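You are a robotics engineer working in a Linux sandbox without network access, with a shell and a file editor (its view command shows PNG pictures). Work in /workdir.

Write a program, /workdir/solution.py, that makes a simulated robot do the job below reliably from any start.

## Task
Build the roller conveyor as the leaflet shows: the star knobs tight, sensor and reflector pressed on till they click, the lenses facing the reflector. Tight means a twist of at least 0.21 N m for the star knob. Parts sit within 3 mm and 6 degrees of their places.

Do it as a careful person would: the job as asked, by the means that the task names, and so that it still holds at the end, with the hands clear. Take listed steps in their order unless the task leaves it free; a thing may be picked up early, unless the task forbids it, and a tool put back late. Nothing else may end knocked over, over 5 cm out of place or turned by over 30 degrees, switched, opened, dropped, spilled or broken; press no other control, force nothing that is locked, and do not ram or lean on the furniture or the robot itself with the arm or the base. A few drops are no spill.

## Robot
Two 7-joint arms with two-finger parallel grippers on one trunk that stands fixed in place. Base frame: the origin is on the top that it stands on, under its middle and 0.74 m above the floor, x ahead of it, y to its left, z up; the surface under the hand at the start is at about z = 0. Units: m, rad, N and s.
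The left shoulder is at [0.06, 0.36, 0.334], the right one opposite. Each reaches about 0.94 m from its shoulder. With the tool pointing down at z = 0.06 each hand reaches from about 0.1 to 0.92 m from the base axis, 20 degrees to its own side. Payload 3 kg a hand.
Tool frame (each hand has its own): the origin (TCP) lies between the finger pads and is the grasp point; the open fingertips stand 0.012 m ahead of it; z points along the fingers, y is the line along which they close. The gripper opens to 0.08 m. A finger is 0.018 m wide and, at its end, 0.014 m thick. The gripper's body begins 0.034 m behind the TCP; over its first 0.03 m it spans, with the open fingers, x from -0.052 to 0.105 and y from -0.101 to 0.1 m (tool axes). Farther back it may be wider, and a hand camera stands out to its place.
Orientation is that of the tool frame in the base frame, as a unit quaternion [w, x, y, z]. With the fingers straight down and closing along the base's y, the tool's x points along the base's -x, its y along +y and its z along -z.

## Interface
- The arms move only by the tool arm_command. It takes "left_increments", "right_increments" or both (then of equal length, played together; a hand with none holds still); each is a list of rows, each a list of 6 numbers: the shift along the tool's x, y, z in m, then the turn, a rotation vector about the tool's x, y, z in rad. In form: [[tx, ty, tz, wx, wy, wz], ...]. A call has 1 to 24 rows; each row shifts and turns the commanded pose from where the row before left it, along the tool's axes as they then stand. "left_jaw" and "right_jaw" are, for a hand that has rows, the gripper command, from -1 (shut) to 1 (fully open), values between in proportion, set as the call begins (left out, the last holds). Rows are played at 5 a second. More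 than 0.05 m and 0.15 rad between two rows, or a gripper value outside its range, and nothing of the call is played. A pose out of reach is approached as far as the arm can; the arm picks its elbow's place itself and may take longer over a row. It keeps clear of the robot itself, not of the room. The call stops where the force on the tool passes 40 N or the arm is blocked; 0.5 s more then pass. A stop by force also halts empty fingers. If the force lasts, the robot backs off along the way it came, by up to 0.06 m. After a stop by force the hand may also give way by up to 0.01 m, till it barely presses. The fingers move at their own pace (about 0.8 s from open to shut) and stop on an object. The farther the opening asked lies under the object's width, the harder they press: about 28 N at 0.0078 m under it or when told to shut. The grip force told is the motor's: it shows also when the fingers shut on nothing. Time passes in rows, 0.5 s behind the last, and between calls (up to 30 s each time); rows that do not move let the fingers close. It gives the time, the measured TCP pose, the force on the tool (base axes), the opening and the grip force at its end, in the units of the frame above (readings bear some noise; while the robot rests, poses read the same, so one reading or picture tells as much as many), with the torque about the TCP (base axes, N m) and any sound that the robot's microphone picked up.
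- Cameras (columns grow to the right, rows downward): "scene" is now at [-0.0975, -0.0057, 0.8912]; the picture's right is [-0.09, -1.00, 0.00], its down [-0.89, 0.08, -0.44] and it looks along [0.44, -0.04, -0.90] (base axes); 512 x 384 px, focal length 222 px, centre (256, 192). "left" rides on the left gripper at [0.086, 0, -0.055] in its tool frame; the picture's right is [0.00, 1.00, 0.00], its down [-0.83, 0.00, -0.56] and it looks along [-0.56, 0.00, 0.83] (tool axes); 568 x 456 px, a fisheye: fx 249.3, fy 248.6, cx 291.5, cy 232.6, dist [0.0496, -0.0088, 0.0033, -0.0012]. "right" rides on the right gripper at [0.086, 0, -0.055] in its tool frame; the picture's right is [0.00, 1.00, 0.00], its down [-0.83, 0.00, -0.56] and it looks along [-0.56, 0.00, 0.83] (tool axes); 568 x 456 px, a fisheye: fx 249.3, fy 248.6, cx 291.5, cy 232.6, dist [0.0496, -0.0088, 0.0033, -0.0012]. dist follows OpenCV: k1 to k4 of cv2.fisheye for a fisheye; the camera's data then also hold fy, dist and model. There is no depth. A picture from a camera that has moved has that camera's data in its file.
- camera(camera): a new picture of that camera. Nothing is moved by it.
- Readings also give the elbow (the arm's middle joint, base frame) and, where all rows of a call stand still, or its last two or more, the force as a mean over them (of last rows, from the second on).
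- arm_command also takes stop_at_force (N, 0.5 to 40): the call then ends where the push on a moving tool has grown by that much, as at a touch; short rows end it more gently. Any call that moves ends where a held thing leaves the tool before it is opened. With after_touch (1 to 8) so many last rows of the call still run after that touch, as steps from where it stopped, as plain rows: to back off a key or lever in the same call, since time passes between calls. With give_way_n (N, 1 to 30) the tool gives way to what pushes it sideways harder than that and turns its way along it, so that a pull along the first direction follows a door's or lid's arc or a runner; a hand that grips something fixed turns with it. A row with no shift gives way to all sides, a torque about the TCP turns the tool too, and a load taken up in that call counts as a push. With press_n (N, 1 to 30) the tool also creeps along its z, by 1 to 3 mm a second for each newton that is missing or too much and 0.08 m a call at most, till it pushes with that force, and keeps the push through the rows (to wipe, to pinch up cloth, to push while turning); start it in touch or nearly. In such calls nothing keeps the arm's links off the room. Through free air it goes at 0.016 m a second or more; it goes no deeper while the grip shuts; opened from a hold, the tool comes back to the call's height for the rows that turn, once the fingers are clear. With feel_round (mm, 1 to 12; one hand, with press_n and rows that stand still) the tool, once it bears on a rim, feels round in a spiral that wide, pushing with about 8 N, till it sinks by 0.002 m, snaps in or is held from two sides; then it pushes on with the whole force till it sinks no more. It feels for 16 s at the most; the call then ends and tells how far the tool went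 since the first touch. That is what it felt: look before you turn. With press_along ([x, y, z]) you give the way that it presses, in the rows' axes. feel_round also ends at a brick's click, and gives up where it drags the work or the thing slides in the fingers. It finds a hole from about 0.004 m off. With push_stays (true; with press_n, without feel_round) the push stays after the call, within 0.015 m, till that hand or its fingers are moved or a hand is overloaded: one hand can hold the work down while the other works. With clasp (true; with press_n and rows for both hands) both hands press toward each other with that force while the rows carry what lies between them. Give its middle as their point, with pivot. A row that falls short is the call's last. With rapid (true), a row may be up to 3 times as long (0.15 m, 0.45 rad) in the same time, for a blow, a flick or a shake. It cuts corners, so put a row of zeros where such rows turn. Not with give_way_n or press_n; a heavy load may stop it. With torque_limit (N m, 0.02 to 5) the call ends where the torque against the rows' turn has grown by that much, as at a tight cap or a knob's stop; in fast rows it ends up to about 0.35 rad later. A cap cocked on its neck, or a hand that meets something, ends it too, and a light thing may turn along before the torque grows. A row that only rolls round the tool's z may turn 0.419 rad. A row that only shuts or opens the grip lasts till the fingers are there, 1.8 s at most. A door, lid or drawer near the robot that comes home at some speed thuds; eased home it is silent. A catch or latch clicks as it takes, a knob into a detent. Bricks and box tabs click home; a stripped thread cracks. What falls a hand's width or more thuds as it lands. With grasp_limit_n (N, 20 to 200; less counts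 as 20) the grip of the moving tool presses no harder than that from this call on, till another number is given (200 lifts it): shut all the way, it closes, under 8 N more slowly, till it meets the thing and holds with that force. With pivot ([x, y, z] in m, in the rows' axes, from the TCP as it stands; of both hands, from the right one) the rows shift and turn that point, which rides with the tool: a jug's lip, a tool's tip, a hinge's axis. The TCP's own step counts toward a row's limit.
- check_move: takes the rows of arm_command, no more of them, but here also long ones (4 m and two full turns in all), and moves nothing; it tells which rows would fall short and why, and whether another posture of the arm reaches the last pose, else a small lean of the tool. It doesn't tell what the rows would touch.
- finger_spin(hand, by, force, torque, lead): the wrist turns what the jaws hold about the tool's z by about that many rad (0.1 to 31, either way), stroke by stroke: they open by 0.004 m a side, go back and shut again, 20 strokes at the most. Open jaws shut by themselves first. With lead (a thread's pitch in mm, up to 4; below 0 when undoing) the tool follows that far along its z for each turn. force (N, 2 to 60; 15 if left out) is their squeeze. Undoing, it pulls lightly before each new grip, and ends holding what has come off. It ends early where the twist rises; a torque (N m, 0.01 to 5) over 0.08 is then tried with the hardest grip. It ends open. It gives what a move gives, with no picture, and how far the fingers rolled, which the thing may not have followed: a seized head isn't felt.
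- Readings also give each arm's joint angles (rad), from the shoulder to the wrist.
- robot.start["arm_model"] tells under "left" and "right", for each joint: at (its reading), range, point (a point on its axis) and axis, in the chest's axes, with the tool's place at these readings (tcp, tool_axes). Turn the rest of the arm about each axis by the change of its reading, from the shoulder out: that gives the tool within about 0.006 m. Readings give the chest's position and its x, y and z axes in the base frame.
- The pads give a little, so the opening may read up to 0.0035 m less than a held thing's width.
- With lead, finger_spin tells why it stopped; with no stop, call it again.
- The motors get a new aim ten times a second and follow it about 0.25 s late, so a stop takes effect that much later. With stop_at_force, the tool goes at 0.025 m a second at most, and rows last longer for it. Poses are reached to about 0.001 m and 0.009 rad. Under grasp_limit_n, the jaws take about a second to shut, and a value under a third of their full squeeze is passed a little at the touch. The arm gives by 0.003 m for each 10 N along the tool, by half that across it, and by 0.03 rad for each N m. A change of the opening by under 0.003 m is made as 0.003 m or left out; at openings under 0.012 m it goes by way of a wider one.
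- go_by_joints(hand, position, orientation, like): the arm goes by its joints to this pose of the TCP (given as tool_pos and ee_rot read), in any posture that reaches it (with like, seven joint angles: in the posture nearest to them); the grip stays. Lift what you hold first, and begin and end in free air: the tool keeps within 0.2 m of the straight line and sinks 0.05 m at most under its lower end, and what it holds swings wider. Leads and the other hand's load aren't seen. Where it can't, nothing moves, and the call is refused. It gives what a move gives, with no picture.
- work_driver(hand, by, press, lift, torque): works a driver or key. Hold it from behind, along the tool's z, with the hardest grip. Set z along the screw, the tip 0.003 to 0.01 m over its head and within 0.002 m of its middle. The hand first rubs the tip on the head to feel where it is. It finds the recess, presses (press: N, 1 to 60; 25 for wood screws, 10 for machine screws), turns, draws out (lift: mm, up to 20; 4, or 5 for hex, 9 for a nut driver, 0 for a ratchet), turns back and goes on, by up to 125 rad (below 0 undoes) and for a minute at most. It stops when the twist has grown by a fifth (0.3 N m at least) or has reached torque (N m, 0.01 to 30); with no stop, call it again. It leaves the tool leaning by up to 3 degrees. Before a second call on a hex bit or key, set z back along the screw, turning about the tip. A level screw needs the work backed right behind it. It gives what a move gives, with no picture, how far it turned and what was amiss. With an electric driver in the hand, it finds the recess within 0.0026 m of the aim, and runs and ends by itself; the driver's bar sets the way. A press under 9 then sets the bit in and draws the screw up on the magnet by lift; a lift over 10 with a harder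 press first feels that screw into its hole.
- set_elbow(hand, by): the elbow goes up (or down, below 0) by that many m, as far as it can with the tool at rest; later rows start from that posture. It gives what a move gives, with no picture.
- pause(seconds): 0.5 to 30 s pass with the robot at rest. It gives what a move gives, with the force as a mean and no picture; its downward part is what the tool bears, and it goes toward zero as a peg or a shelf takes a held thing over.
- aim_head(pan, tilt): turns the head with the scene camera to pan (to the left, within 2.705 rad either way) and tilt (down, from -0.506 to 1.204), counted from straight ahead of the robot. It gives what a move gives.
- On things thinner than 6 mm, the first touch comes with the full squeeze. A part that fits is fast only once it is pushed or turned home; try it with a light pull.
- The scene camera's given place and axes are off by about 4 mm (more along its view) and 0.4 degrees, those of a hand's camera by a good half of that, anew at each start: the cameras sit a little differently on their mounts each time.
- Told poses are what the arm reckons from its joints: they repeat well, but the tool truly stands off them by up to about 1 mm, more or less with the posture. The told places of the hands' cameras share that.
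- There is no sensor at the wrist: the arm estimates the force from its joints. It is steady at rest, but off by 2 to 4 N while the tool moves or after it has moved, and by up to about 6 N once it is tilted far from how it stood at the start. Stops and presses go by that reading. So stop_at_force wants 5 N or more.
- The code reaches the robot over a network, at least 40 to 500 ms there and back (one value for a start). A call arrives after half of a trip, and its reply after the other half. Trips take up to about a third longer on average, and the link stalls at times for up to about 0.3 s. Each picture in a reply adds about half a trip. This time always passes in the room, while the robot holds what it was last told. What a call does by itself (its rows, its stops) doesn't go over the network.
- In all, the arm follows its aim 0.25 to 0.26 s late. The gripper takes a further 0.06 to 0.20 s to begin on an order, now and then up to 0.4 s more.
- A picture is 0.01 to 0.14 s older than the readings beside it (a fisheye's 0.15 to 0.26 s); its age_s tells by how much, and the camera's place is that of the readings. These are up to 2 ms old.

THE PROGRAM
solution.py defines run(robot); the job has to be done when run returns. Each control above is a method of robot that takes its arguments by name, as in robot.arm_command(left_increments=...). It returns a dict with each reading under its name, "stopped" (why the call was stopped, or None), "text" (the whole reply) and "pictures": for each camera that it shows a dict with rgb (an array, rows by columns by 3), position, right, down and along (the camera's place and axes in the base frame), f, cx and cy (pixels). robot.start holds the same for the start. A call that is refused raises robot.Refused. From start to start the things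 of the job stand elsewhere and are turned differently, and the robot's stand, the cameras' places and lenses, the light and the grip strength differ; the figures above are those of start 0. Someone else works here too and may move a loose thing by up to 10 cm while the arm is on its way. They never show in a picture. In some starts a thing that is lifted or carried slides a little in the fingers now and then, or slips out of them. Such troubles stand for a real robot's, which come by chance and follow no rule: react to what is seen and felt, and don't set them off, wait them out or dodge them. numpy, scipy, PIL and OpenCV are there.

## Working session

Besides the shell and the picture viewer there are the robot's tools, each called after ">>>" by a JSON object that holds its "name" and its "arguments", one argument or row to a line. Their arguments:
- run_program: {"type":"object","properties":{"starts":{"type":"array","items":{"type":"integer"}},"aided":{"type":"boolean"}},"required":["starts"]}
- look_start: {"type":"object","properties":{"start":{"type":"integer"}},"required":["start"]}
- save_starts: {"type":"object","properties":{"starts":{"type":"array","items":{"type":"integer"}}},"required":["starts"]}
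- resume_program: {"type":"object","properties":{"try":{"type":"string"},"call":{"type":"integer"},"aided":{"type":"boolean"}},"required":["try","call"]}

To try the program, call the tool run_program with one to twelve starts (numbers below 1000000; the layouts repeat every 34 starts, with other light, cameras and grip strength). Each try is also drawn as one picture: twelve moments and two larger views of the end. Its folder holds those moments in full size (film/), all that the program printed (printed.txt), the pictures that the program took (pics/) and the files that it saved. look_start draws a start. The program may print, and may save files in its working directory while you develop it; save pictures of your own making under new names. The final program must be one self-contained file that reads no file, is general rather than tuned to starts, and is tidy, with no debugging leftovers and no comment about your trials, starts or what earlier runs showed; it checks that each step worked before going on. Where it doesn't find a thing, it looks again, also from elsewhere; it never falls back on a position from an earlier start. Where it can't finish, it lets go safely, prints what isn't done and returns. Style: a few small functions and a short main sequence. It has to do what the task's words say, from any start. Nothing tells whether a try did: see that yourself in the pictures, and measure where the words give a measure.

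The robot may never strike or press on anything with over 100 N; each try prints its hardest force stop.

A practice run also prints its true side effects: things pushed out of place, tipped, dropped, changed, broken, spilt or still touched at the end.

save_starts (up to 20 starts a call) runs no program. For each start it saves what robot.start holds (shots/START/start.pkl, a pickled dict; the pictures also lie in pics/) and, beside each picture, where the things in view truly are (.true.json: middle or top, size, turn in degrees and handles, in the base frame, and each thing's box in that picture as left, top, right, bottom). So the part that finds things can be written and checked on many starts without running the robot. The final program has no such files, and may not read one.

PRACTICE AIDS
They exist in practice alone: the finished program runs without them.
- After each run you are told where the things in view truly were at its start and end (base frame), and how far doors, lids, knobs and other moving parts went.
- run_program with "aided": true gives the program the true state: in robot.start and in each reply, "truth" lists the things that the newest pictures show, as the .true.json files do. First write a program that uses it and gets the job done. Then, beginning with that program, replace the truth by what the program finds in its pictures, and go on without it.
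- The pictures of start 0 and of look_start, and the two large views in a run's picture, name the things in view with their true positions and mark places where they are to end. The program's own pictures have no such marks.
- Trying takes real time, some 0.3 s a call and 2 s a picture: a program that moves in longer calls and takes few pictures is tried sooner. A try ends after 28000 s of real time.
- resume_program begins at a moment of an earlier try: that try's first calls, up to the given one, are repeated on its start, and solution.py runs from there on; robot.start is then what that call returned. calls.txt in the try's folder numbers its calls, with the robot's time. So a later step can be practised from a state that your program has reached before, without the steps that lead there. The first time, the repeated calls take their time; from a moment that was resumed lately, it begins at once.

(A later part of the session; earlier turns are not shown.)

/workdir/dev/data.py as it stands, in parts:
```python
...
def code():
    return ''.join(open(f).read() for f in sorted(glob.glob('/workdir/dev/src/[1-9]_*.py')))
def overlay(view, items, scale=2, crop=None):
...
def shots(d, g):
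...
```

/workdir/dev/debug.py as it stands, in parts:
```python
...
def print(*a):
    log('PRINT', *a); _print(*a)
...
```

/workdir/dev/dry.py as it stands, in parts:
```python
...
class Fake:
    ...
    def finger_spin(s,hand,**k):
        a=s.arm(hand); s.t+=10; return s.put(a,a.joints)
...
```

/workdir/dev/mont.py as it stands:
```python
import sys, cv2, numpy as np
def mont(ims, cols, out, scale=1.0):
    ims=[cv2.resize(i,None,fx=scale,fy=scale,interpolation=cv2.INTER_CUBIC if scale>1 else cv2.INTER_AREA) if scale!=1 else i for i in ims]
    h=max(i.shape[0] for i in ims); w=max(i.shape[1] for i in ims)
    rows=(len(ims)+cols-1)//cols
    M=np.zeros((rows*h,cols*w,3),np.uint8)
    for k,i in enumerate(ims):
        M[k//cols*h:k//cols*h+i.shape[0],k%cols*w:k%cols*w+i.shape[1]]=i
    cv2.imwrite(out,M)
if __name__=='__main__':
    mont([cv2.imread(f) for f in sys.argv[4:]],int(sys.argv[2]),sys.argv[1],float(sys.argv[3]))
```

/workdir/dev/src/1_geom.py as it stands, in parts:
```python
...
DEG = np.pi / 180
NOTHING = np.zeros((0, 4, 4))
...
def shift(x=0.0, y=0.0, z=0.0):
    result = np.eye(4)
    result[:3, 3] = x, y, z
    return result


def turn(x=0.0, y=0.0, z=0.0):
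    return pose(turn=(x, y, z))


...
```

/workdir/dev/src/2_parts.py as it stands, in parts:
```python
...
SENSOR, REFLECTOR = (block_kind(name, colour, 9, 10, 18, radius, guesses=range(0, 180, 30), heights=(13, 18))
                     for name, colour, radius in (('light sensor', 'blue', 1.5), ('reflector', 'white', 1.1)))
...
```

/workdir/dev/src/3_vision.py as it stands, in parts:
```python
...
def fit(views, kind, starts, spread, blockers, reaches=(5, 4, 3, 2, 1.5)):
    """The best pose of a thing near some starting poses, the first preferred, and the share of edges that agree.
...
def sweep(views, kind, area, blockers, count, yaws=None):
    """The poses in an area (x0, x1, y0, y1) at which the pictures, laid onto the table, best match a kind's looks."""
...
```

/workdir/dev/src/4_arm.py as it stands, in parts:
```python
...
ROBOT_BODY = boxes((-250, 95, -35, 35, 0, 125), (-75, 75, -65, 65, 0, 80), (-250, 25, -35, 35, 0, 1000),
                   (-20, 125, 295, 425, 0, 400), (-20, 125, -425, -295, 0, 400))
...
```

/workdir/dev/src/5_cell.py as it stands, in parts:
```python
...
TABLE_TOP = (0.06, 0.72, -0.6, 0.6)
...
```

```bash
cd /workdir && for s in 27 10; do grep "EXP" runs/025_start$s/log.txt | sed 's/.*EXP //' | cut -c1-230; done; for s in 30 23; do grep "EXP" runs/025_start$s/log.txt | sed 's/.*EXP //' | grep -v roll | cut -c1-200; done
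```

```text
normal end yaw 126.0 T -0.03
finger force 42.5
loosened -176.0 -176.0 -0.01
-0.9 [-0.17 -0.07 -0.12] roll -0.91 w 0.0274 yaw 178.0 
-0.8 [ 0.01 -0.13 -0.12] roll -0.81 w 0.0274 yaw 172.0 
-0.7 [-0.08  0.   -0.08] roll -0.70 w 0.0274 yaw 166.0 
-0.6 [-0.31 -0.22 -0.2 ] roll -0.61 w 0.0274 yaw 161.0 
-0.5 [-0.08  0.1  -0.03] roll -0.51 w 0.0274 yaw 155.0 
-0.4 [ 0.11 -0.24  0.03] roll -0.41 w 0.0274 yaw 149.0 
-0.3 [0.25 0.09 0.08] roll -0.31 w 0.0274 yaw 144.0 
-0.2 [ 0.33 -0.1  -0.08] roll -0.21 w 0.0274 yaw 138.0 
-0.1 [ 0.1   0.26 -0.02] roll -0.11 w 0.0274 yaw 133.0 
0.0 [0.14 0.26 0.08] roll -0.01 w 0.0274 yaw 127.0 
0.1 [ 0.07 -0.17  0.23] roll 0.09 w 0.0274 yaw 122.0 
0.2 [-0.05  0.45  0.5 ] roll 0.19 w 0.0275 yaw 116.0 
0.3 [ 0.75 -0.13  0.64] roll 0.29 w 0.0275 yaw 111.0 
0.4 [0.27 0.13 0.03] roll 0.38 w 0.0275 yaw 106.0 
0.5 [ 0.14 -0.05  0.5 ] roll 0.49 w 0.0275 yaw 101.0 
0.6 [0.24 0.16 0.16] roll 0.58 w 0.0281 yaw 97.0 
0.7 [0.45 0.05 0.45] roll 0.68 w 0.0291 yaw 96.0 
0.8 [0.24 0.07 0.53] roll 0.79 w 0.0296 yaw 95.0 
0.9 [ 0.52  0.07 -0.08] roll 0.89 w 0.0303 yaw 94.0 
1.0 [ 0.25 -0.22  0.24] roll 0.99 w 0.0308 yaw 94.0 
1.1 [ 0.07  0.34 -0.43] roll 1.09 w 0.0309 yaw 94.0 
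1.2 [0.01 0.17 0.25] roll 1.20 w 0.0306 yaw 94.0 
open 94.0 0.0
normal end yaw -158.0 T -0.12
finger force 42.7
loosened -101.0 -101.0 0.05
spin 0.21 -136.0 the twist at the wrist rose to the torque asked for {'fingers rolled': 0.367, 'strokes': 2}
spin 0.3 -143.0 the twist at the wrist rose to the torque asked for {'fingers rolled': 0.017, 'strokes': 2}
spin 0.45 -153.0 the twist at the wrist rose to the torque asked for {'fingers rolled': 0.017, 'strokes': 2}
normal end yaw -158.0 T -0.19
finger force 29.4
loosened -102.0 -102.0 -0.05
-0.9 [-0.02 -0.02 -0.02] roll -0.91 w 0.0276 yaw -108.0 
-0.8 [-0.02 -0.03 -0.03] roll -0.80 w 0.0276 yaw -114.0 
-0.7 [0.18 0.13 0.13] roll -0.70 w 0.0276 yaw -120.0 
-0.6 [0.16 0.2  0.12] roll -0.61 w 0.0276 yaw -125.0 
-0.5 [0.11 0.07 0.1 ] roll -0.51 w 0.0276 yaw -130.0 
-0.4 [ 0.04  0.06 -0.16] roll -0.41 w 0.0276 yaw -136.0 
-0.3 [ 0.22  0.14 -0.01] roll -0.31 w 0.0276 yaw -141.0 
-0.2 [0.23 0.3  0.05] roll -0.21 w 0.0276 yaw -146.0 
-0.1 [0.32 0.08 0.17] roll -0.11 w 0.0277 yaw -151.0 
0.0 [0.25 0.2  0.22] roll -0.01 w 0.0277 yaw -156.0 
0.1 [0.39 0.19 0.25] roll 0.09 w 0.0285 yaw -159.0 
0.2 [0.39 0.31 0.19] roll 0.19 w 0.0293 yaw -160.0 
0.3 [0.3  0.2  0.14] roll 0.29 w 0.0299 yaw -160.0 
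0.4 [0.42 0.2  0.19] roll 0.39 w 0.0306 yaw -161.0 
0.5 [0.18 0.09 0.07] roll 0.49 w 0.0309 yaw -161.0 
0.6 [0.15 0.1  0.01] roll 0.59 w 0.0309 yaw -161.0 
0.7 [ 0.06 -0.06 -0.05] roll 0.70 w 0.0307 yaw -161.0 
0.8 [-0.17 -0.2  -0.25] roll 0.80 w 0.03 yaw -161.0 
0.9 [ 0.06 -0.2  -0.12] roll 0.90 w 0.0293 yaw -160.0 
1.0 [-0.24 -0.26 -0.33] roll 1.00 w 0.0282 yaw -160.0 
1.1 [0.41 0.03 0.15] roll 1.09 w 0.0276 yaw -160.0 
1.2 [0.32 0.19 0.39] roll 1.19 w 0.0287 yaw -161.0 
open -161.0 0.0
normal end yaw 9.0 T -0.12
finger force 28.8
loosened 60.0 60.0 -0.22
spin 0.21 39.0 the twist at the wrist rose to the torque asked for {'fingers rolled': 0.209, 'strokes': 2}
spin 0.3 33.0 the twist at the wrist rose to the torque asked for {'fingers rolled': 0.035, 'strokes': 2}
spin 0.45 23.0 the twist at the wrist rose to the torque asked for {'fingers rolled': 0.035, 'strokes': 2}
normal end yaw -90.0 T -0.09
finger force 27.1
loosened -33.0 -33.0 0.14
open -107.0 0.13
normal end yaw -97.0 T 0.02
finger force 26.9
loosened -42.0 -42.0 -0.08
normal end yaw 27.0 T -0.05
finger force 37.4
loosened 85.0 85.0 0.04
open 2.0 0.04
normal end yaw -161.0 T -0.09
finger force 38.0
loosened -104.0 -104.0 0.09
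```

```bash
cd /workdir && for s in 30 23; do grep "EXP" runs/025_start$s/log.txt | sed 's/.*EXP //' | grep -E "spin|roll [-0-9]" | sed 's/the twist at the wrist//' | awk 'NR%1==0' | cut -c1-110; done; grep finger_spin runs/025_start10/log.txt | cut -c1-200
```

```text
-0.9 [-0.03  0.   -0.05] roll -0.91 w 0.0276 yaw -39.0 
-0.8 [0.23 0.21 0.15] roll -0.81 w 0.0276 yaw -45.0 
-0.7 [0.1  0.1  0.05] roll -0.70 w 0.0276 yaw -51.0 
-0.6 [-0.04 -0.05 -0.08] roll -0.60 w 0.0276 yaw -56.0 
-0.5 [0.23 0.37 0.35] roll -0.50 w 0.0276 yaw -62.0 
-0.4 [ 0.12 -0.01  0.18] roll -0.40 w 0.0276 yaw -68.0 
-0.3 [0.27 0.21 0.1 ] roll -0.30 w 0.0276 yaw -73.0 
-0.2 [0.27 0.18 0.17] roll -0.20 w 0.0276 yaw -79.0 
-0.1 [0.19 0.18 0.18] roll -0.11 w 0.0276 yaw -84.0 
0.0 [0.16 0.14 0.02] roll -0.01 w 0.0276 yaw -90.0 
0.1 [0.54 0.51 0.38] roll 0.09 w 0.0276 yaw -95.0 
0.2 [0.64 0.36 0.31] roll 0.19 w 0.0276 yaw -100.0 
0.3 [0.68 0.62 0.54] roll 0.29 w 0.0276 yaw -105.0 
0.4 [0.27 0.14 0.2 ] roll 0.39 w 0.029 yaw -106.0 
0.5 [0.31 0.51 0.24] roll 0.49 w 0.0293 yaw -107.0 
0.6 [0.63 0.22 0.11] roll 0.59 w 0.0302 yaw -107.0 
0.7 [0.41 0.15 0.18] roll 0.69 w 0.0307 yaw -107.0 
0.8 [0.46 0.31 0.4 ] roll 0.80 w 0.031 yaw -107.0 
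0.9 [0.25 0.26 0.01] roll 0.90 w 0.031 yaw -108.0 
1.0 [ 0.09 -0.07 -0.22] roll 1.00 w 0.0305 yaw -108.0 
1.1 [ 0.25  0.04 -0.04] roll 1.10 w 0.0295 yaw -107.0 
1.2 [ 0.05 -0.02 -0.09] roll 1.21 w 0.0288 yaw -107.0 
spin 0.21 -66.0  rose to the torque asked for {'fingers rolled': 0.192, 'strokes': 2}
spin 0.3 -69.0  rose to the torque asked for {'fingers rolled': 0.035, 'strokes': 2}
spin 0.45 -78.0  rose to the torque asked for {'fingers rolled': 0.017, 'strokes': 2}
-0.9 [-0.04 -0.05 -0.06] roll -0.91 w 0.0276 yaw 79.0 
-0.8 [-0.01 -0.01 -0.02] roll -0.81 w 0.0276 yaw 73.0 
-0.7 [-0.01 -0.01 -0.01] roll -0.71 w 0.0276 yaw 68.0 
-0.6 [-0.07 -0.08 -0.08] roll -0.61 w 0.0276 yaw 62.0 
-0.5 [0.02 0.03 0.  ] roll -0.51 w 0.0276 yaw 56.0 
-0.4 [0.27 0.2  0.16] roll -0.41 w 0.0276 yaw 50.0 
-0.3 [0.18 0.07 0.1 ] roll -0.31 w 0.0276 yaw 45.0 
-0.2 [0.15 0.25 0.24] roll -0.21 w 0.0276 yaw 39.0 
-0.1 [0.12 0.05 0.22] roll -0.11 w 0.0276 yaw 34.0 
0.0 [0.36 0.31 0.07] roll -0.01 w 0.0276 yaw 28.0 
0.1 [0.19 0.32 0.28] roll 0.08 w 0.0276 yaw 23.0 
0.2 [0.55 0.34 0.31] roll 0.18 w 0.0276 yaw 18.0 
0.3 [0.47 0.49 0.26] roll 0.28 w 0.0276 yaw 13.0 
0.4 [0.75 0.61 0.53] roll 0.38 w 0.0276 yaw 8.0 
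0.5 [0.46 0.37 0.36] roll 0.48 w 0.0283 yaw 4.0 
0.6 [0.64 0.33 0.34] roll 0.58 w 0.029 yaw 3.0 
0.7 [0.54 0.32 0.34] roll 0.68 w 0.0297 yaw 2.0 
0.8 [0.35 0.18 0.14] roll 0.78 w 0.0304 yaw 2.0 
0.9 [0.35 0.22 0.16] roll 0.89 w 0.0308 yaw 2.0 
1.0 [ 0.12  0.02 -0.08] roll 0.99 w 0.0308 yaw 2.0 
1.1 [ 0.1  -0.06 -0.11] roll 1.09 w 0.0304 yaw 2.0 
1.2 [ 0.12 -0.12 -0.1 ] roll 1.19 w 0.0301 yaw 2.0 
spin 0.21 -136.0  rose to the torque asked for {'fingers rolled': 0.367, 'strokes': 2}
spin 0.3 -147.0  rose to the torque asked for {'fingers rolled': 0.035, 'strokes': 2}
spin 0.45 -156.0  rose to the torque asked for {'fingers rolled': 0.035, 'strokes': 2}
[ 503.6 #331] finger_spin left 0 {'hand': 'left', 'by': 2, 'torque': 0.21, 'lead': 1} [330.1 -51.7  97.3] F [ 0.7  0.4 -1.8] T -0.23 w 0.0438 the twist at the wrist rose to the torque asked for {'fing
[ 515.6 #333] finger_spin left 0 {'hand': 'left', 'by': 2, 'torque': 0.3, 'lead': 1} [330.2 -51.6  97.2] F [ 1.2 -2.2 -1.4] T -0.2 w 0.0428 the twist at the wrist rose to the torque asked for {'finger
[ 528.6 #335] finger_spin left 0 {'hand': 'left', 'by': 2, 'torque': 0.45, 'lead': 1} [330.  -51.7  97.1] F [ 1.2 -0.4 -0.9] T -0.09 w 0.0433 the twist at the wrist rose to the torque asked for {'fing
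```

```bash
cd /workdir
grep -n "no longer" -B4 runs/025_start30/log.txt | cut -c1-210; grep -n "find reflector\|find star" runs/025_start30/log.txt | cut -c1-260;  grep -n "STEP end stop" -A400 runs/025_start27/log.txt | grep -v "   fit\|look \| find " | head -60 | cut -c1-200
```

```text
299-[ 353.5 #259]    fit star knob [48] [ 0.3  -1.03  0.19][ 0.09  0.11 -0.7 ] 0.55 ERR [-13.2  48.3  -0.4] yaw -5.7 tilt 0.1/0
300-[ 354.6 #260] arm_command left 2 {} [ 309.7 -293.9   47.3] F [-0.6  0.1  0.8] T 0.03 w 0.036  
301-[ 354.6 #261] look left 49
302-[ 354.6 #261]    fit star knob [49] [-0.22 -0.37  0.06][ 0.   -0.01 -0.03] 0.01 ERR [-21.3  74.6  -0.4] yaw -7.8 tilt 0.0/0
303:[ 354.6 #261] PRINT star knob 4: the star knob is no longer where it was
--
499-[ 670.1 #428] arm_command right 24 {} [ 675.4 -216.3   73.6] F [-0.2  0.1 -0.1] T 0.0 w 0.0362  
500-[ 670.8 #429] arm_command right 1 {} [ 675.2 -216.4   73.8] F [-0.3  0.  -0.4] T 0.0 w 0.0362  
501-[ 670.8 #430] look right 73
502-[ 670.8 #430]    fit reflector [73] [ 1.7  -0.25  0.09][-0.    0.01 -0.04] 0.01 ERR [ -35.8 -706.6    0. ] yaw 2.4 tilt 0.0/0
503:[ 670.8 #430] PRINT reflector: the reflector is no longer where it was
38:[  54.8 #46] find star knob [0, 1, 5, 6] ['[ 308.98 -293.34   10.7 ][-0.02 -0.02 -1.04]', '[347.5  258.85  12.47][-0.01  0.05 13.85]', '[ 219.36 -102.35   11.13][-0.04 -0.03 53.01]', '[157.53 292.33  12.17][-0.01 -0.07 11.39]']
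40:[  54.8 #46] find reflector [0, 1, 5, 6] ['[223.17 341.33  18.18][  0.23  -0.09 171.  ]']
326:[ 381.5 #284] find star knob [50, 51, 52, 53] ['[ 326.87 -370.52   10.75][-0.01 -0.02  5.93]', '[156.96 292.42  11.95][ 0.   -0.01 10.67]', '[347.01 259.9   11.58][ 0.02  0.01 12.48]']
328:[ 381.5 #284] find reflector [50, 51, 52, 53] ['[ 708.93 -174.07   17.8 ][-0.   -0.   46.46]']
523:[ 695.3 #449] find star knob [74, 75, 76, 77] ['[157.44 292.99  11.71][ 0.   -0.03 11.02]', '[347.27 260.28  11.28][ 0.01 -0.   11.65]']
524:[ 695.3 #449] find reflector [74, 75, 76, 77] ['[223.61 341.39  18.38][  0.26   0.12 165.99]']
552:[ 743.4 #469] STEP end stop
553-[ 759.1 #470] arm_command right 1 {'right_jaw': -0.35} [ 330.8 -202.1  147.2] F [-1.2  1.   0.1] T 0.1 w 0.0262  
554-[ 761.2 #472] arm_command right 3 {} [ 330.7 -202.2  199.8] F [0.  0.8 0.9] T 0.12 w 0.0262  
555-[ 766.3 #473] go_by_joints right 0 {'hand': 'right'} [ 320.3 -450.3  199.8] F [ 1.2  1.2 -0.1] T 0.01 w 0.0262  {'like': array([-1.14, -0.65,  0.72,  2.89,  0.72,  1.17, -2.77]), 'off': np.float64
556-[ 768.1 #475] arm_command right 4 {} [ 319.8 -450.1   97.1] F [-2.4  1.4 -0.1] T -0.09 w 0.0262  
559-[ 769.6 #477] arm_command right 2 {} [ 319.8 -449.7   71.2] F [-2.1  1.9 -1. ] T 0.04 w 0.0262  
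563-[ 772.2 #479] arm_command right 2 {'stop_at_force': 12} [ 319.5 -450.3   37.9] F [-1.4 -0.4 -0.1] T -0.06 w 0.0262  
564-[ 773.4 #480] arm_command right 1 {'right_jaw': -1.0} [ 319.4 -450.2   37.9] F [-1.2 -0.4  0.1] T -0.07 w 0.0138  
565-[ 775.0 #481] arm_command right 4 {} [ 319.1 -450.5   87.7] F [ 0.5 -0.2 -0.4] T -0.14 w 0.0138  
569-[ 777.5 #484] arm_command right 4 {} [ 318.9 -450.2  200. ] F [-1.4  0.8 -1.7] T -0.02 w 0.0138  
570-[ 777.5 #485] PRINT end stop: the right arm finds no way to [ 0.41 -0.24  0.11]
571-[ 780.5 #486] arm_command right 2 {'stop_at_force': 12} [ 318.7 -450.3  240.2] F [-1.   0.5 -0.9] T 0.03 w 0.0138  
572-[ 788.2 #487] go_by_joints right 0 {'hand': 'right'} [ 619.6 -450.3  199.9] F [-1.8 -1.  -0.2] T 0.09 w 0.0138  {'like': array([ 0.16,  0.21, -0.27,  2.2 , -0.45,  0.68,  1.63]), 'off': np.float64
573-[ 790.1 #489] arm_command right 5 {} [ 618.8 -450.8   77. ] F [-0.7 -0.1 -0.7] T 0.08 w 0.0138  
574-[ 791.0 #490] arm_command right 1 {} [ 619.6 -451.    44.9] F [ 0.4  0.5 -0.3] T -0.14 w 0.0138  
575-[ 792.8 #491] arm_command right 5 {'stop_at_force': 6} [ 619.2 -450.9   38. ] F [-0.9  0.3  1.5] T -0.02 w 0.0138 stopped in row 5 (right hand): the force on the tool changed by as much as was ask
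576-[ 793.9 #492] arm_command right 1 {'right_jaw': -0.35} [ 619.2 -450.9   38. ] F [-1.   0.1  1.3] T -0.04 w 0.0257  
577-[ 795.2 #493] arm_command right 3 {} [ 619.7 -450.2   87.8] F [0.3 0.  0.3] T 0.16 w 0.0257  
578-[ 796.3 #494] arm_command right 1 {'right_jaw': -0.15749999999999997} [ 619.7 -450.2   87.7] F [0.3 0.  0.2] T 0.15 w 0.0337  
579-[ 797.4 #495] arm_command right 2 {} [ 619.  -450.4  149.9] F [ 0.3  0.5 -0.2] T 0.1 w 0.0337  
580-[ 802.0 #497] arm_command right 18 {} [ 439.9 -349.4  280.2] F [-0.8  0.4  2.1] T 0.13 w 0.0337  
582-[ 805.8 #500] arm_command right 13 {} [480.5 -30.2 239.3] F [0.3 0.5 2.1] T 0.14 w 0.0337  
584-[ 811.9 #503] arm_command right 24 {} [ 359.8 -720.1  379.5] F [-0.8  0.8  0.8] T 0.0 w 0.0337  
585-[ 816.1 #505] arm_command left 16 {} [440.4 289.7 279.9] F [ 1.7  0.8 -0.1] T -0.05 w 0.0359  
587-[ 819.7 #508] arm_command left 12 {} [479.9 -30.  239.8] F [ 1.2  0.2 -1.2] T 0.09 w 0.0359  
589-[ 823.4 #511] arm_command left 12 {} [497.5 -57.5 369.9] F [ 0.4  1.3 -0.1] T -0.09 w 0.0359  
599:[ 823.4 #512] STEP end stop
600-[ 843.8 #514] arm_command left 23 {} [360.4 720.4 379.3] F [1.2 0.4 0.2] T -0.06 w 0.0359  
601-[ 845.0 #515] arm_command right 1 {'right_jaw': -0.35} [ 359.8 -719.9  379.4] F [-1.3 -0.6  1.8] T 0.05 w 0.0257  
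602-[ 850.8 #517] arm_command right 24 {} [ 619.4 -452.7  238.1] F [-2.3 -1.7  2.2] T 0.12 w 0.0257  
603-[ 852.6 #518] arm_command right 5 {} [ 619.3 -452.1   97.1] F [-1.5 -0.7  0.6] T 0.24 w 0.0257  
606-[ 854.1 #520] arm_command right 2 {} [ 619.4 -451.4   70.7] F [-1.  -0.2  1. ] T 0.16 w 0.0257  
610-[ 856.7 #522] arm_command right 2 {'stop_at_force': 12} [ 619.  -451.4   37.8] F [-0.4  0.8  0.2] T 0.18 w 0.0257  
611-[ 858.0 #523] arm_command right 1 {'right_jaw': -1.0} [ 619.  -451.3   38. ] F [-0.3  0.9  0.5] T 0.16 w 0.0138  
612-[ 859.5 #524] arm_command right 4 {} [ 618.2 -451.6   88. ] F [-1.5  0.4 -0.4] T 0.19 w 0.0138  
616-[ 864.5 #527] arm_command right 18 {} [ 405.3 -236.3  112.8] F [-1.5  0.5  0.8] T 0.18 w 0.0138  
621-[ 866.4 #529] arm_command right 2 {'stop_at_force': 10} [ 405.5 -234.4  100.2] F [-0.8 -1.1  0.5] T -0.04 w 0.0138  
626-[ 870.8 #531] arm_command right 15 {'stop_at_force': 8} [ 405.9 -234.7   74. ] F [-0.8 -0.6  0.6] T 0.2 w 0.0138 stopped in row 15 (right hand): the force on the tool changed by as much as was ask
627-[ 872.1 #532] arm_command right 1 {'right_jaw': -0.35} [ 405.8 -234.7   74. ] F [-1.1 -0.5  0.5] T 0.18 w 0.0257  
628-[ 873.4 #533] arm_command right 3 {} [ 405.4 -234.6  123.8] F [-0.2  1.3  0.1] T 0.13 w 0.0257  
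632-[ 874.8 #535] arm_command left 1 {} [360.6 720.  379.2] F [ 0.6  0.6 -0.8] T -0.1 w 0.0359  
633-[ 876.3 #536] arm_command right 4 {} [ 405.9 -234.7  250. ] F [-1.   0.6  1. ] T 0.05 w 0.0257  
```

```bash
cd /workdir && grep -h "PRINT" runs/01[0-9]_*/log.txt runs/02*/log.txt /dev/null -H | grep -E "not in the fingers|left the fingers|missed|no longer" | sed 's/runs.//; s/.log.txt//' | cut -c1-120; python3 - <<'E'
import sys; sys.path.insert(0,'/workdir/dev')
from data import *
from mont import mont
exec(code())
V,st=shots('runs/025_start30',globals())
P=shift(.709,-.174,.018)@turn(z=46*DEG); Q=shift(.2236,.3414,.018)@turn(z=166*DEG)
ims=[overlay(V[k],[(REFLECTOR.edges,p,NOTHING)],4,(p[:3,3],40)) for p in (P,Q) for k in (50,51,52,53)]
mont(ims,4,'v/a.png')
for s,sc in sweep([V[k] for k in (50,51,52,53)],REFLECTOR,TABLE_TOP,ROBOT_BODY,6): print(s[:2,3],sc, fit([V[k] for k in (50,51,52,53)],REFLECTOR,[s@turn(z=g*DEG) for g in REFLECTOR.guesses],(4.3,4.3,1,.3,.3,5),NOTHING,(4.3,3,4,3,2,1.5))[1])
E
```

```text
019_start16:[ 188.7 #103] PRINT steel roller 1: the steel roller is no longer where it was
019_start16:[ 247.0 #128] PRINT steel roller 1: the steel roller is no longer where it was
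019_start16:[ 917.5 #479] PRINT star knob 1: the star knob is no longer where it was
019_start25:[ 322.4 #186] PRINT far side guide: the side guide is no longer where it was
023_start10:[ 457.3 #297] PRINT star knob 2: the star knob is no longer where it was
023_start10:[1083.0 #650] PRINT light sensor: the light sensor is no longer where it was
023_start10:[1137.1 #679] PRINT light sensor: the light sensor is no longer where it was
023_start23:[1079.0 #630] PRINT light sensor: the light sensor is no longer where it was
023_start23:[1121.0 #653] PRINT light sensor: the light sensor is no longer where it was
023_start30:[ 260.9 #187] PRINT far side guide: the side guide is no longer where it was
023_start7:[1084.8 #553] PRINT star knob 4: the star knob is no longer where it was
025_start30:[ 354.6 #261] PRINT star knob 4: the star knob is no longer where it was
025_start30:[ 670.8 #430] PRINT reflector: the reflector is no longer where it was
[0.222 0.34 ] 1.0561482906341553 0.6764376948843351
[ 0.322 -0.126] 0.8337788581848145 0.3621152325774241
[ 0.324 -0.098] 0.8132508397102356 0.3314272049764741
[0.572 0.13 ] 0.8026545643806458 0.35112771477327764
[0.678 0.422] 0.7577681541442871 0.3395878696649243
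[0.574 0.3  ] 0.7553067803382874 0.33636706094501273
```

View /workdir/v/a.png

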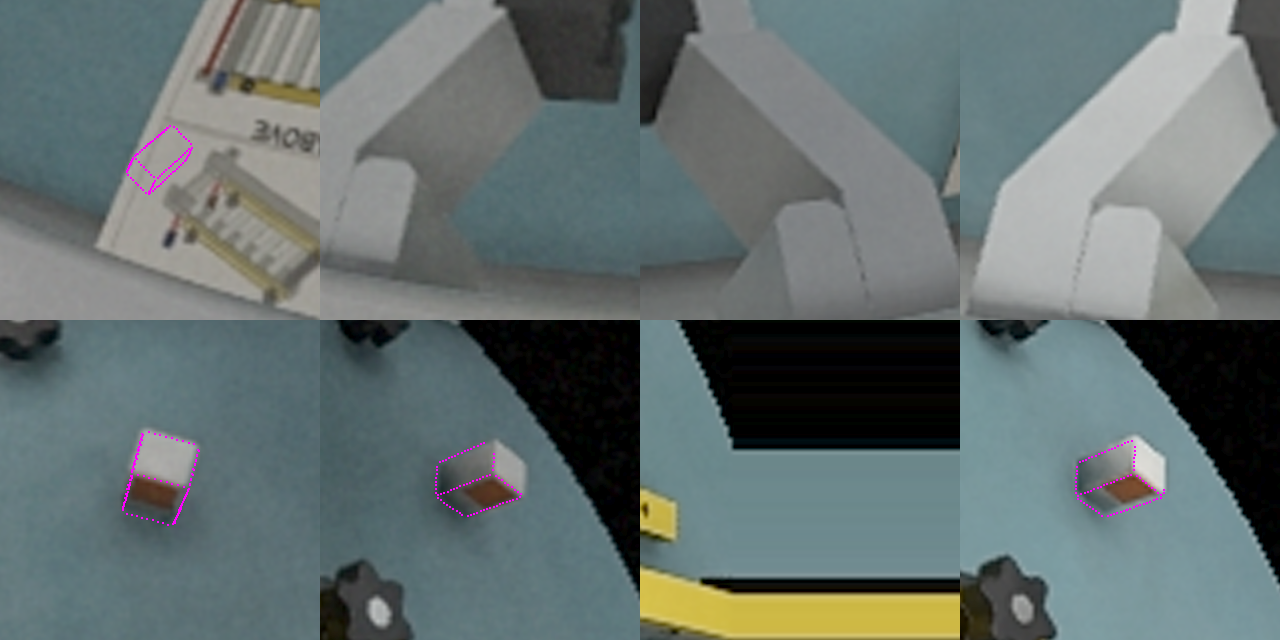

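```bash
cd /workdir && grep "PRINT" runs/01[0-9]_*/log.txt runs/02*/log.txt | grep -vE "no longer|fell short|no way|near the robot|no loose|no hand|gave up" | sed 's/runs.//; s/.log.txt//' | cut -c1-190; grep -l "leaves\|left the\|slipped" runs/*/log.txt; grep -h "'heard'" runs/02*/log.txt | sed "s/.*'heard': //" | sort | uniq -c
```

```text
019_start16:[ 131.2 #75] PRINT steel roller 1: the left hand was held up: stopped in row 5 (left hand): the held thing left the tool; the commanded pose is now the measured one
019_start16:[ 451.7 #239] PRINT steel roller 5: the right hand was held up: stopped in row 4 (right hand): the held thing left the tool; the commanded pose is now the measured one
019_start16:[ 728.6 #384] PRINT star knob 1: the left hand was held up: None
019_start16:[ 844.6 #443] PRINT star knob 1: the left hand was held up: stopped in row 1 (left hand): the force on the tool changed by as much as was asked; the commanded pose now lies on th
019_start16:[1001.6 #520] PRINT star knob 1: the left hand was held up: stopped in row 1 (left hand): the force on the tool changed by as much as was asked; the commanded pose now lies on th
019_start25:[ 625.4 #344] PRINT star knob 1: the left hand was held up: None
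019_start25:[ 705.4 #381] PRINT star knob 1: the left hand was held up: stopped in row 1 (left hand): the force on the tool changed by as much as was asked; the commanded pose now lies on th
019_start25:[ 812.7 #431] PRINT star knob 1: the left hand was held up: stopped in row 1 (left hand): the force on the tool changed by as much as was asked; the commanded pose now lies on th
019_start25:[ 916.7 #478] PRINT star knob 1: the left hand was held up: stopped in row 1 (left hand): the force on the tool changed by as much as was asked; the commanded pose now lies on th
019_start5:[ 256.8 #170] PRINT steel roller 6: the right hand was held up: stopped in row 4 (right hand): the held thing left the tool; the commanded pose is now the measured one
019_start5:[ 471.6 #299] PRINT star knob 1: the right hand was held up: None
019_start5:[ 539.7 #340] PRINT star knob 1: the left hand was held up: stopped in row 1 (left hand): the force on the tool changed by as much as was asked; the commanded pose now lies on the
019_start5:[ 612.0 #381] PRINT star knob 1: the left hand was held up: stopped in row 1 (left hand): the force on the tool changed by as much as was asked; the commanded pose now lies on the
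019_start5:[ 685.0 #420] PRINT star knob 1: the left hand was held up: stopped in row 21 (left hand): the force on the tool passed its limit at 42 N (the readings are from after the stop); t
019_start9:[ 502.6 #307] PRINT star knob 1: the right hand was held up: None
019_start9:[ 594.3 #360] PRINT star knob 1: the left hand was held up: stopped in row 1 (left hand): the force on the tool changed by as much as was asked; the commanded pose now lies on the
019_start9:[ 668.4 #402] PRINT star knob 1: the right hand was held up: None
019_start9:[ 739.6 #439] PRINT star knob 1: the left hand was held up: stopped in row 5 (left hand): the force on the tool passed its limit at 43 N (the readings are from after the stop); th
023_start23:[ 754.1 #453] PRINT star knob 4: the left hand was held up: stopped in row 2 (left hand): the force on the tool changed by as much as was asked; the commanded pose now lies on th
023_start27:[ 329.9 #218] PRINT near side guide: the right hand was held up: stopped in row 4 (right hand): the held thing left the tool; the commanded pose is now the measured one
023_start27:[1092.1 #622] PRINT light sensor: the right hand was held up: stopped in row 2 (right hand): the force on the tool changed by as much as was asked; the commanded pose now lies on
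023_start27:[1177.7 #662] PRINT light sensor: the right hand was held up: stopped in row 2 (right hand): the force on the tool changed by as much as was asked; the commanded pose now lies on
023_start27:[1267.1 #701] PRINT light sensor: the right hand was held up: stopped in row 2 (right hand): the force on the tool changed by as much as was asked; the commanded pose now lies on
023_start27:[1361.5 #740] PRINT light sensor: the right hand was held up: stopped in row 2 (right hand): the force on the tool changed by as much as was asked; the commanded pose now lies on
023_start30:[ 687.3 #406] PRINT star knob 3: the left hand was held up: stopped in row 2 (left hand): the force on the tool changed by as much as was asked; the commanded pose now lies on th
023_start30:[1055.7 #600] PRINT star knob 4: no arm finds a way to the star knob
023_start30:[1277.8 #725] PRINT star knob 4: no arm finds a way to the star knob
023_start30:[1473.0 #833] PRINT star knob 4: no arm finds a way to the star knob
023_start30:[1666.0 #939] PRINT star knob 4: no arm finds a way to the star knob
023_start31:[1207.0 #647] PRINT reflector: the left hand was held up: stopped (left hand): the force on the tool passed its limit at 48 N (the readings are from after the stop); the commande
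023_start7:[1287.2 #656] PRINT light sensor: the left hand was held up: stopped (left hand): the force on the tool passed its limit at 40 N (the readings are from after the stop); the comman
runs/016_start5/log.txt
runs/019_start16/log.txt
runs/019_start5/log.txt
runs/023_start27/log.txt
      1 'snap', 'stops so far': '1, the hardest at 48 N'}
      2 'snap', 'stops so far': '5, the hardest at 40 N'}
     15 'snap'}
```

```bash
cd /workdir && for r in 019_start16 019_start5 023_start27 016_start5; do grep "held thing left" -B2 -A1 runs/$r/log.txt | grep -v PRINT | grep -v '^--' | cut -c1-150; done; grep -h "fit " runs/023_start*/log.txt runs/025*/log.txt | grep -E "roller|guide|knob|stop" | awk '{print}' | grep -oE "tilt [0-9.]+/[0-9]+" | awk -F/ '$2>1{c[$2]++} END{for(k in c) print k,c[k]}' | sort -n | tr '\n' ';'
```

```text
[ 128.3 #73]    fit steel roller [19] [0.2  0.23 0.  ][-0.    0.01 -0.12] 0.50 ERR [-0.7  0.6  0.7] yaw 0.2 tilt 1.4/0
[ 128.3 #73]    fit steel roller [19] [-0.29  0.37 -0.29][ 0.02  2.97 -0.01] 0.49 ERR [-1.2  0.7  0.4] yaw 0.3 tilt 1.6/0
[ 131.2 #75] arm_command left 15 {} [436.5 359.  140.6] F [ 0.   0.8 -1.1] T 0.03 w 0.0 stopped in row 5 (left hand): the held thing left the tool; th
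[ 132.5 #76] arm_command left 1 {'left_jaw': -0.39250000000000007} [436.5 359.3 140.6] F [ 0.   0.7 -1. ] T 0.03 w 0.0239  
[ 448.9 #237] arm_command right 2 {'stop_at_force': 12} [ 578.7 -292.    27.5] F [-1.  -1.3  1.7] T 0.05 w 0.0315  
[ 450.1 #238] arm_command right 1 {'right_jaw': -1.0} [ 578.6 -292.    27.5] F [-0.8 -1.4  1.5] T 0.03 w 0.0243  
[ 451.7 #239] arm_command right 4 {} [ 579.4 -292.4   77.9] F [-1.3 -0.7 -1.2] T -0.1 w 0.0 stopped in row 4 (right hand): the held thing left the too
[ 453.0 #240] arm_command right 1 {'right_jaw': -0.39250000000000007} [ 579.4 -292.2   77.7] F [-1.3 -0.6 -1.2] T -0.1 w 0.0239  
[ 254.1 #168] arm_command right 2 {'stop_at_force': 12} [ 358.3 -394.5   27.3] F [0.4 0.1 0.4] T 0.12 w 0.0313  
[ 255.3 #169] arm_command right 1 {'right_jaw': -1.0} [ 358.2 -394.7   27.4] F [ 0.9 -0.2  0.6] T 0.11 w 0.0245  
[ 256.8 #170] arm_command right 4 {} [ 358.5 -394.8   77.5] F [ 0.4  1.  -0.8] T -0.2 w 0.0 stopped in row 4 (right hand): the held thing left the too
[ 258.0 #171] arm_command right 1 {'right_jaw': -0.38749999999999996} [ 358.6 -394.7   77.4] F [ 0.4  1.  -0.8] T -0.19 w 0.0241  
[ 327.4 #216] arm_command right 2 {'stop_at_force': 12} [262.7 -42.4  22.4] F [-1.6  1.2 -0.9] T 0.09 w 0.027  
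[ 328.5 #217] arm_command right 1 {'right_jaw': -1.0} [262.6 -42.5  22.5] F [-1.6  0.9 -0.9] T 0.07 w 0.0197  
[ 329.9 #218] arm_command right 4 {} [262.9 -42.3  73. ] F [-2.1  0.4 -0.9] T 0.18 w 0.0 stopped in row 4 (right hand): the held thing left the tool; 
[ 332.0 #219] arm_command right 2 {} [262.9 -42.4 149.9] F [-2.5 -0.1 -2.4] T -0.04 w 0.0  
[ 151.0 #89] arm_command left 2 {'stop_at_force': 12} [485.4 249.1  26.3] F [0.1 0.7 1.5] T 0.14 w 0.0313  
[ 152.1 #90] arm_command left 1 {'left_jaw': -1.0} [485.4 249.1  26.4] F [0.3 0.6 1.5] T 0.1 w 0.0245  
[ 153.4 #91] arm_command left 4 {} [485.3 249.4  76.7] F [1.5 1.9 0.7] T -0.05 w 0.0 stopped in row 4 (left hand): the held thing left the tool; the c
[ 154.6 #92] arm_command left 1 {'left_jaw': -0.38749999999999996} [485.3 249.4  76.8] F [1.4 2.  0.7] T -0.05 w 0.0241  
2 14;3 24;4 10;5 20;6 2;8 8;9 6;10 6;13 4;45 8;
```

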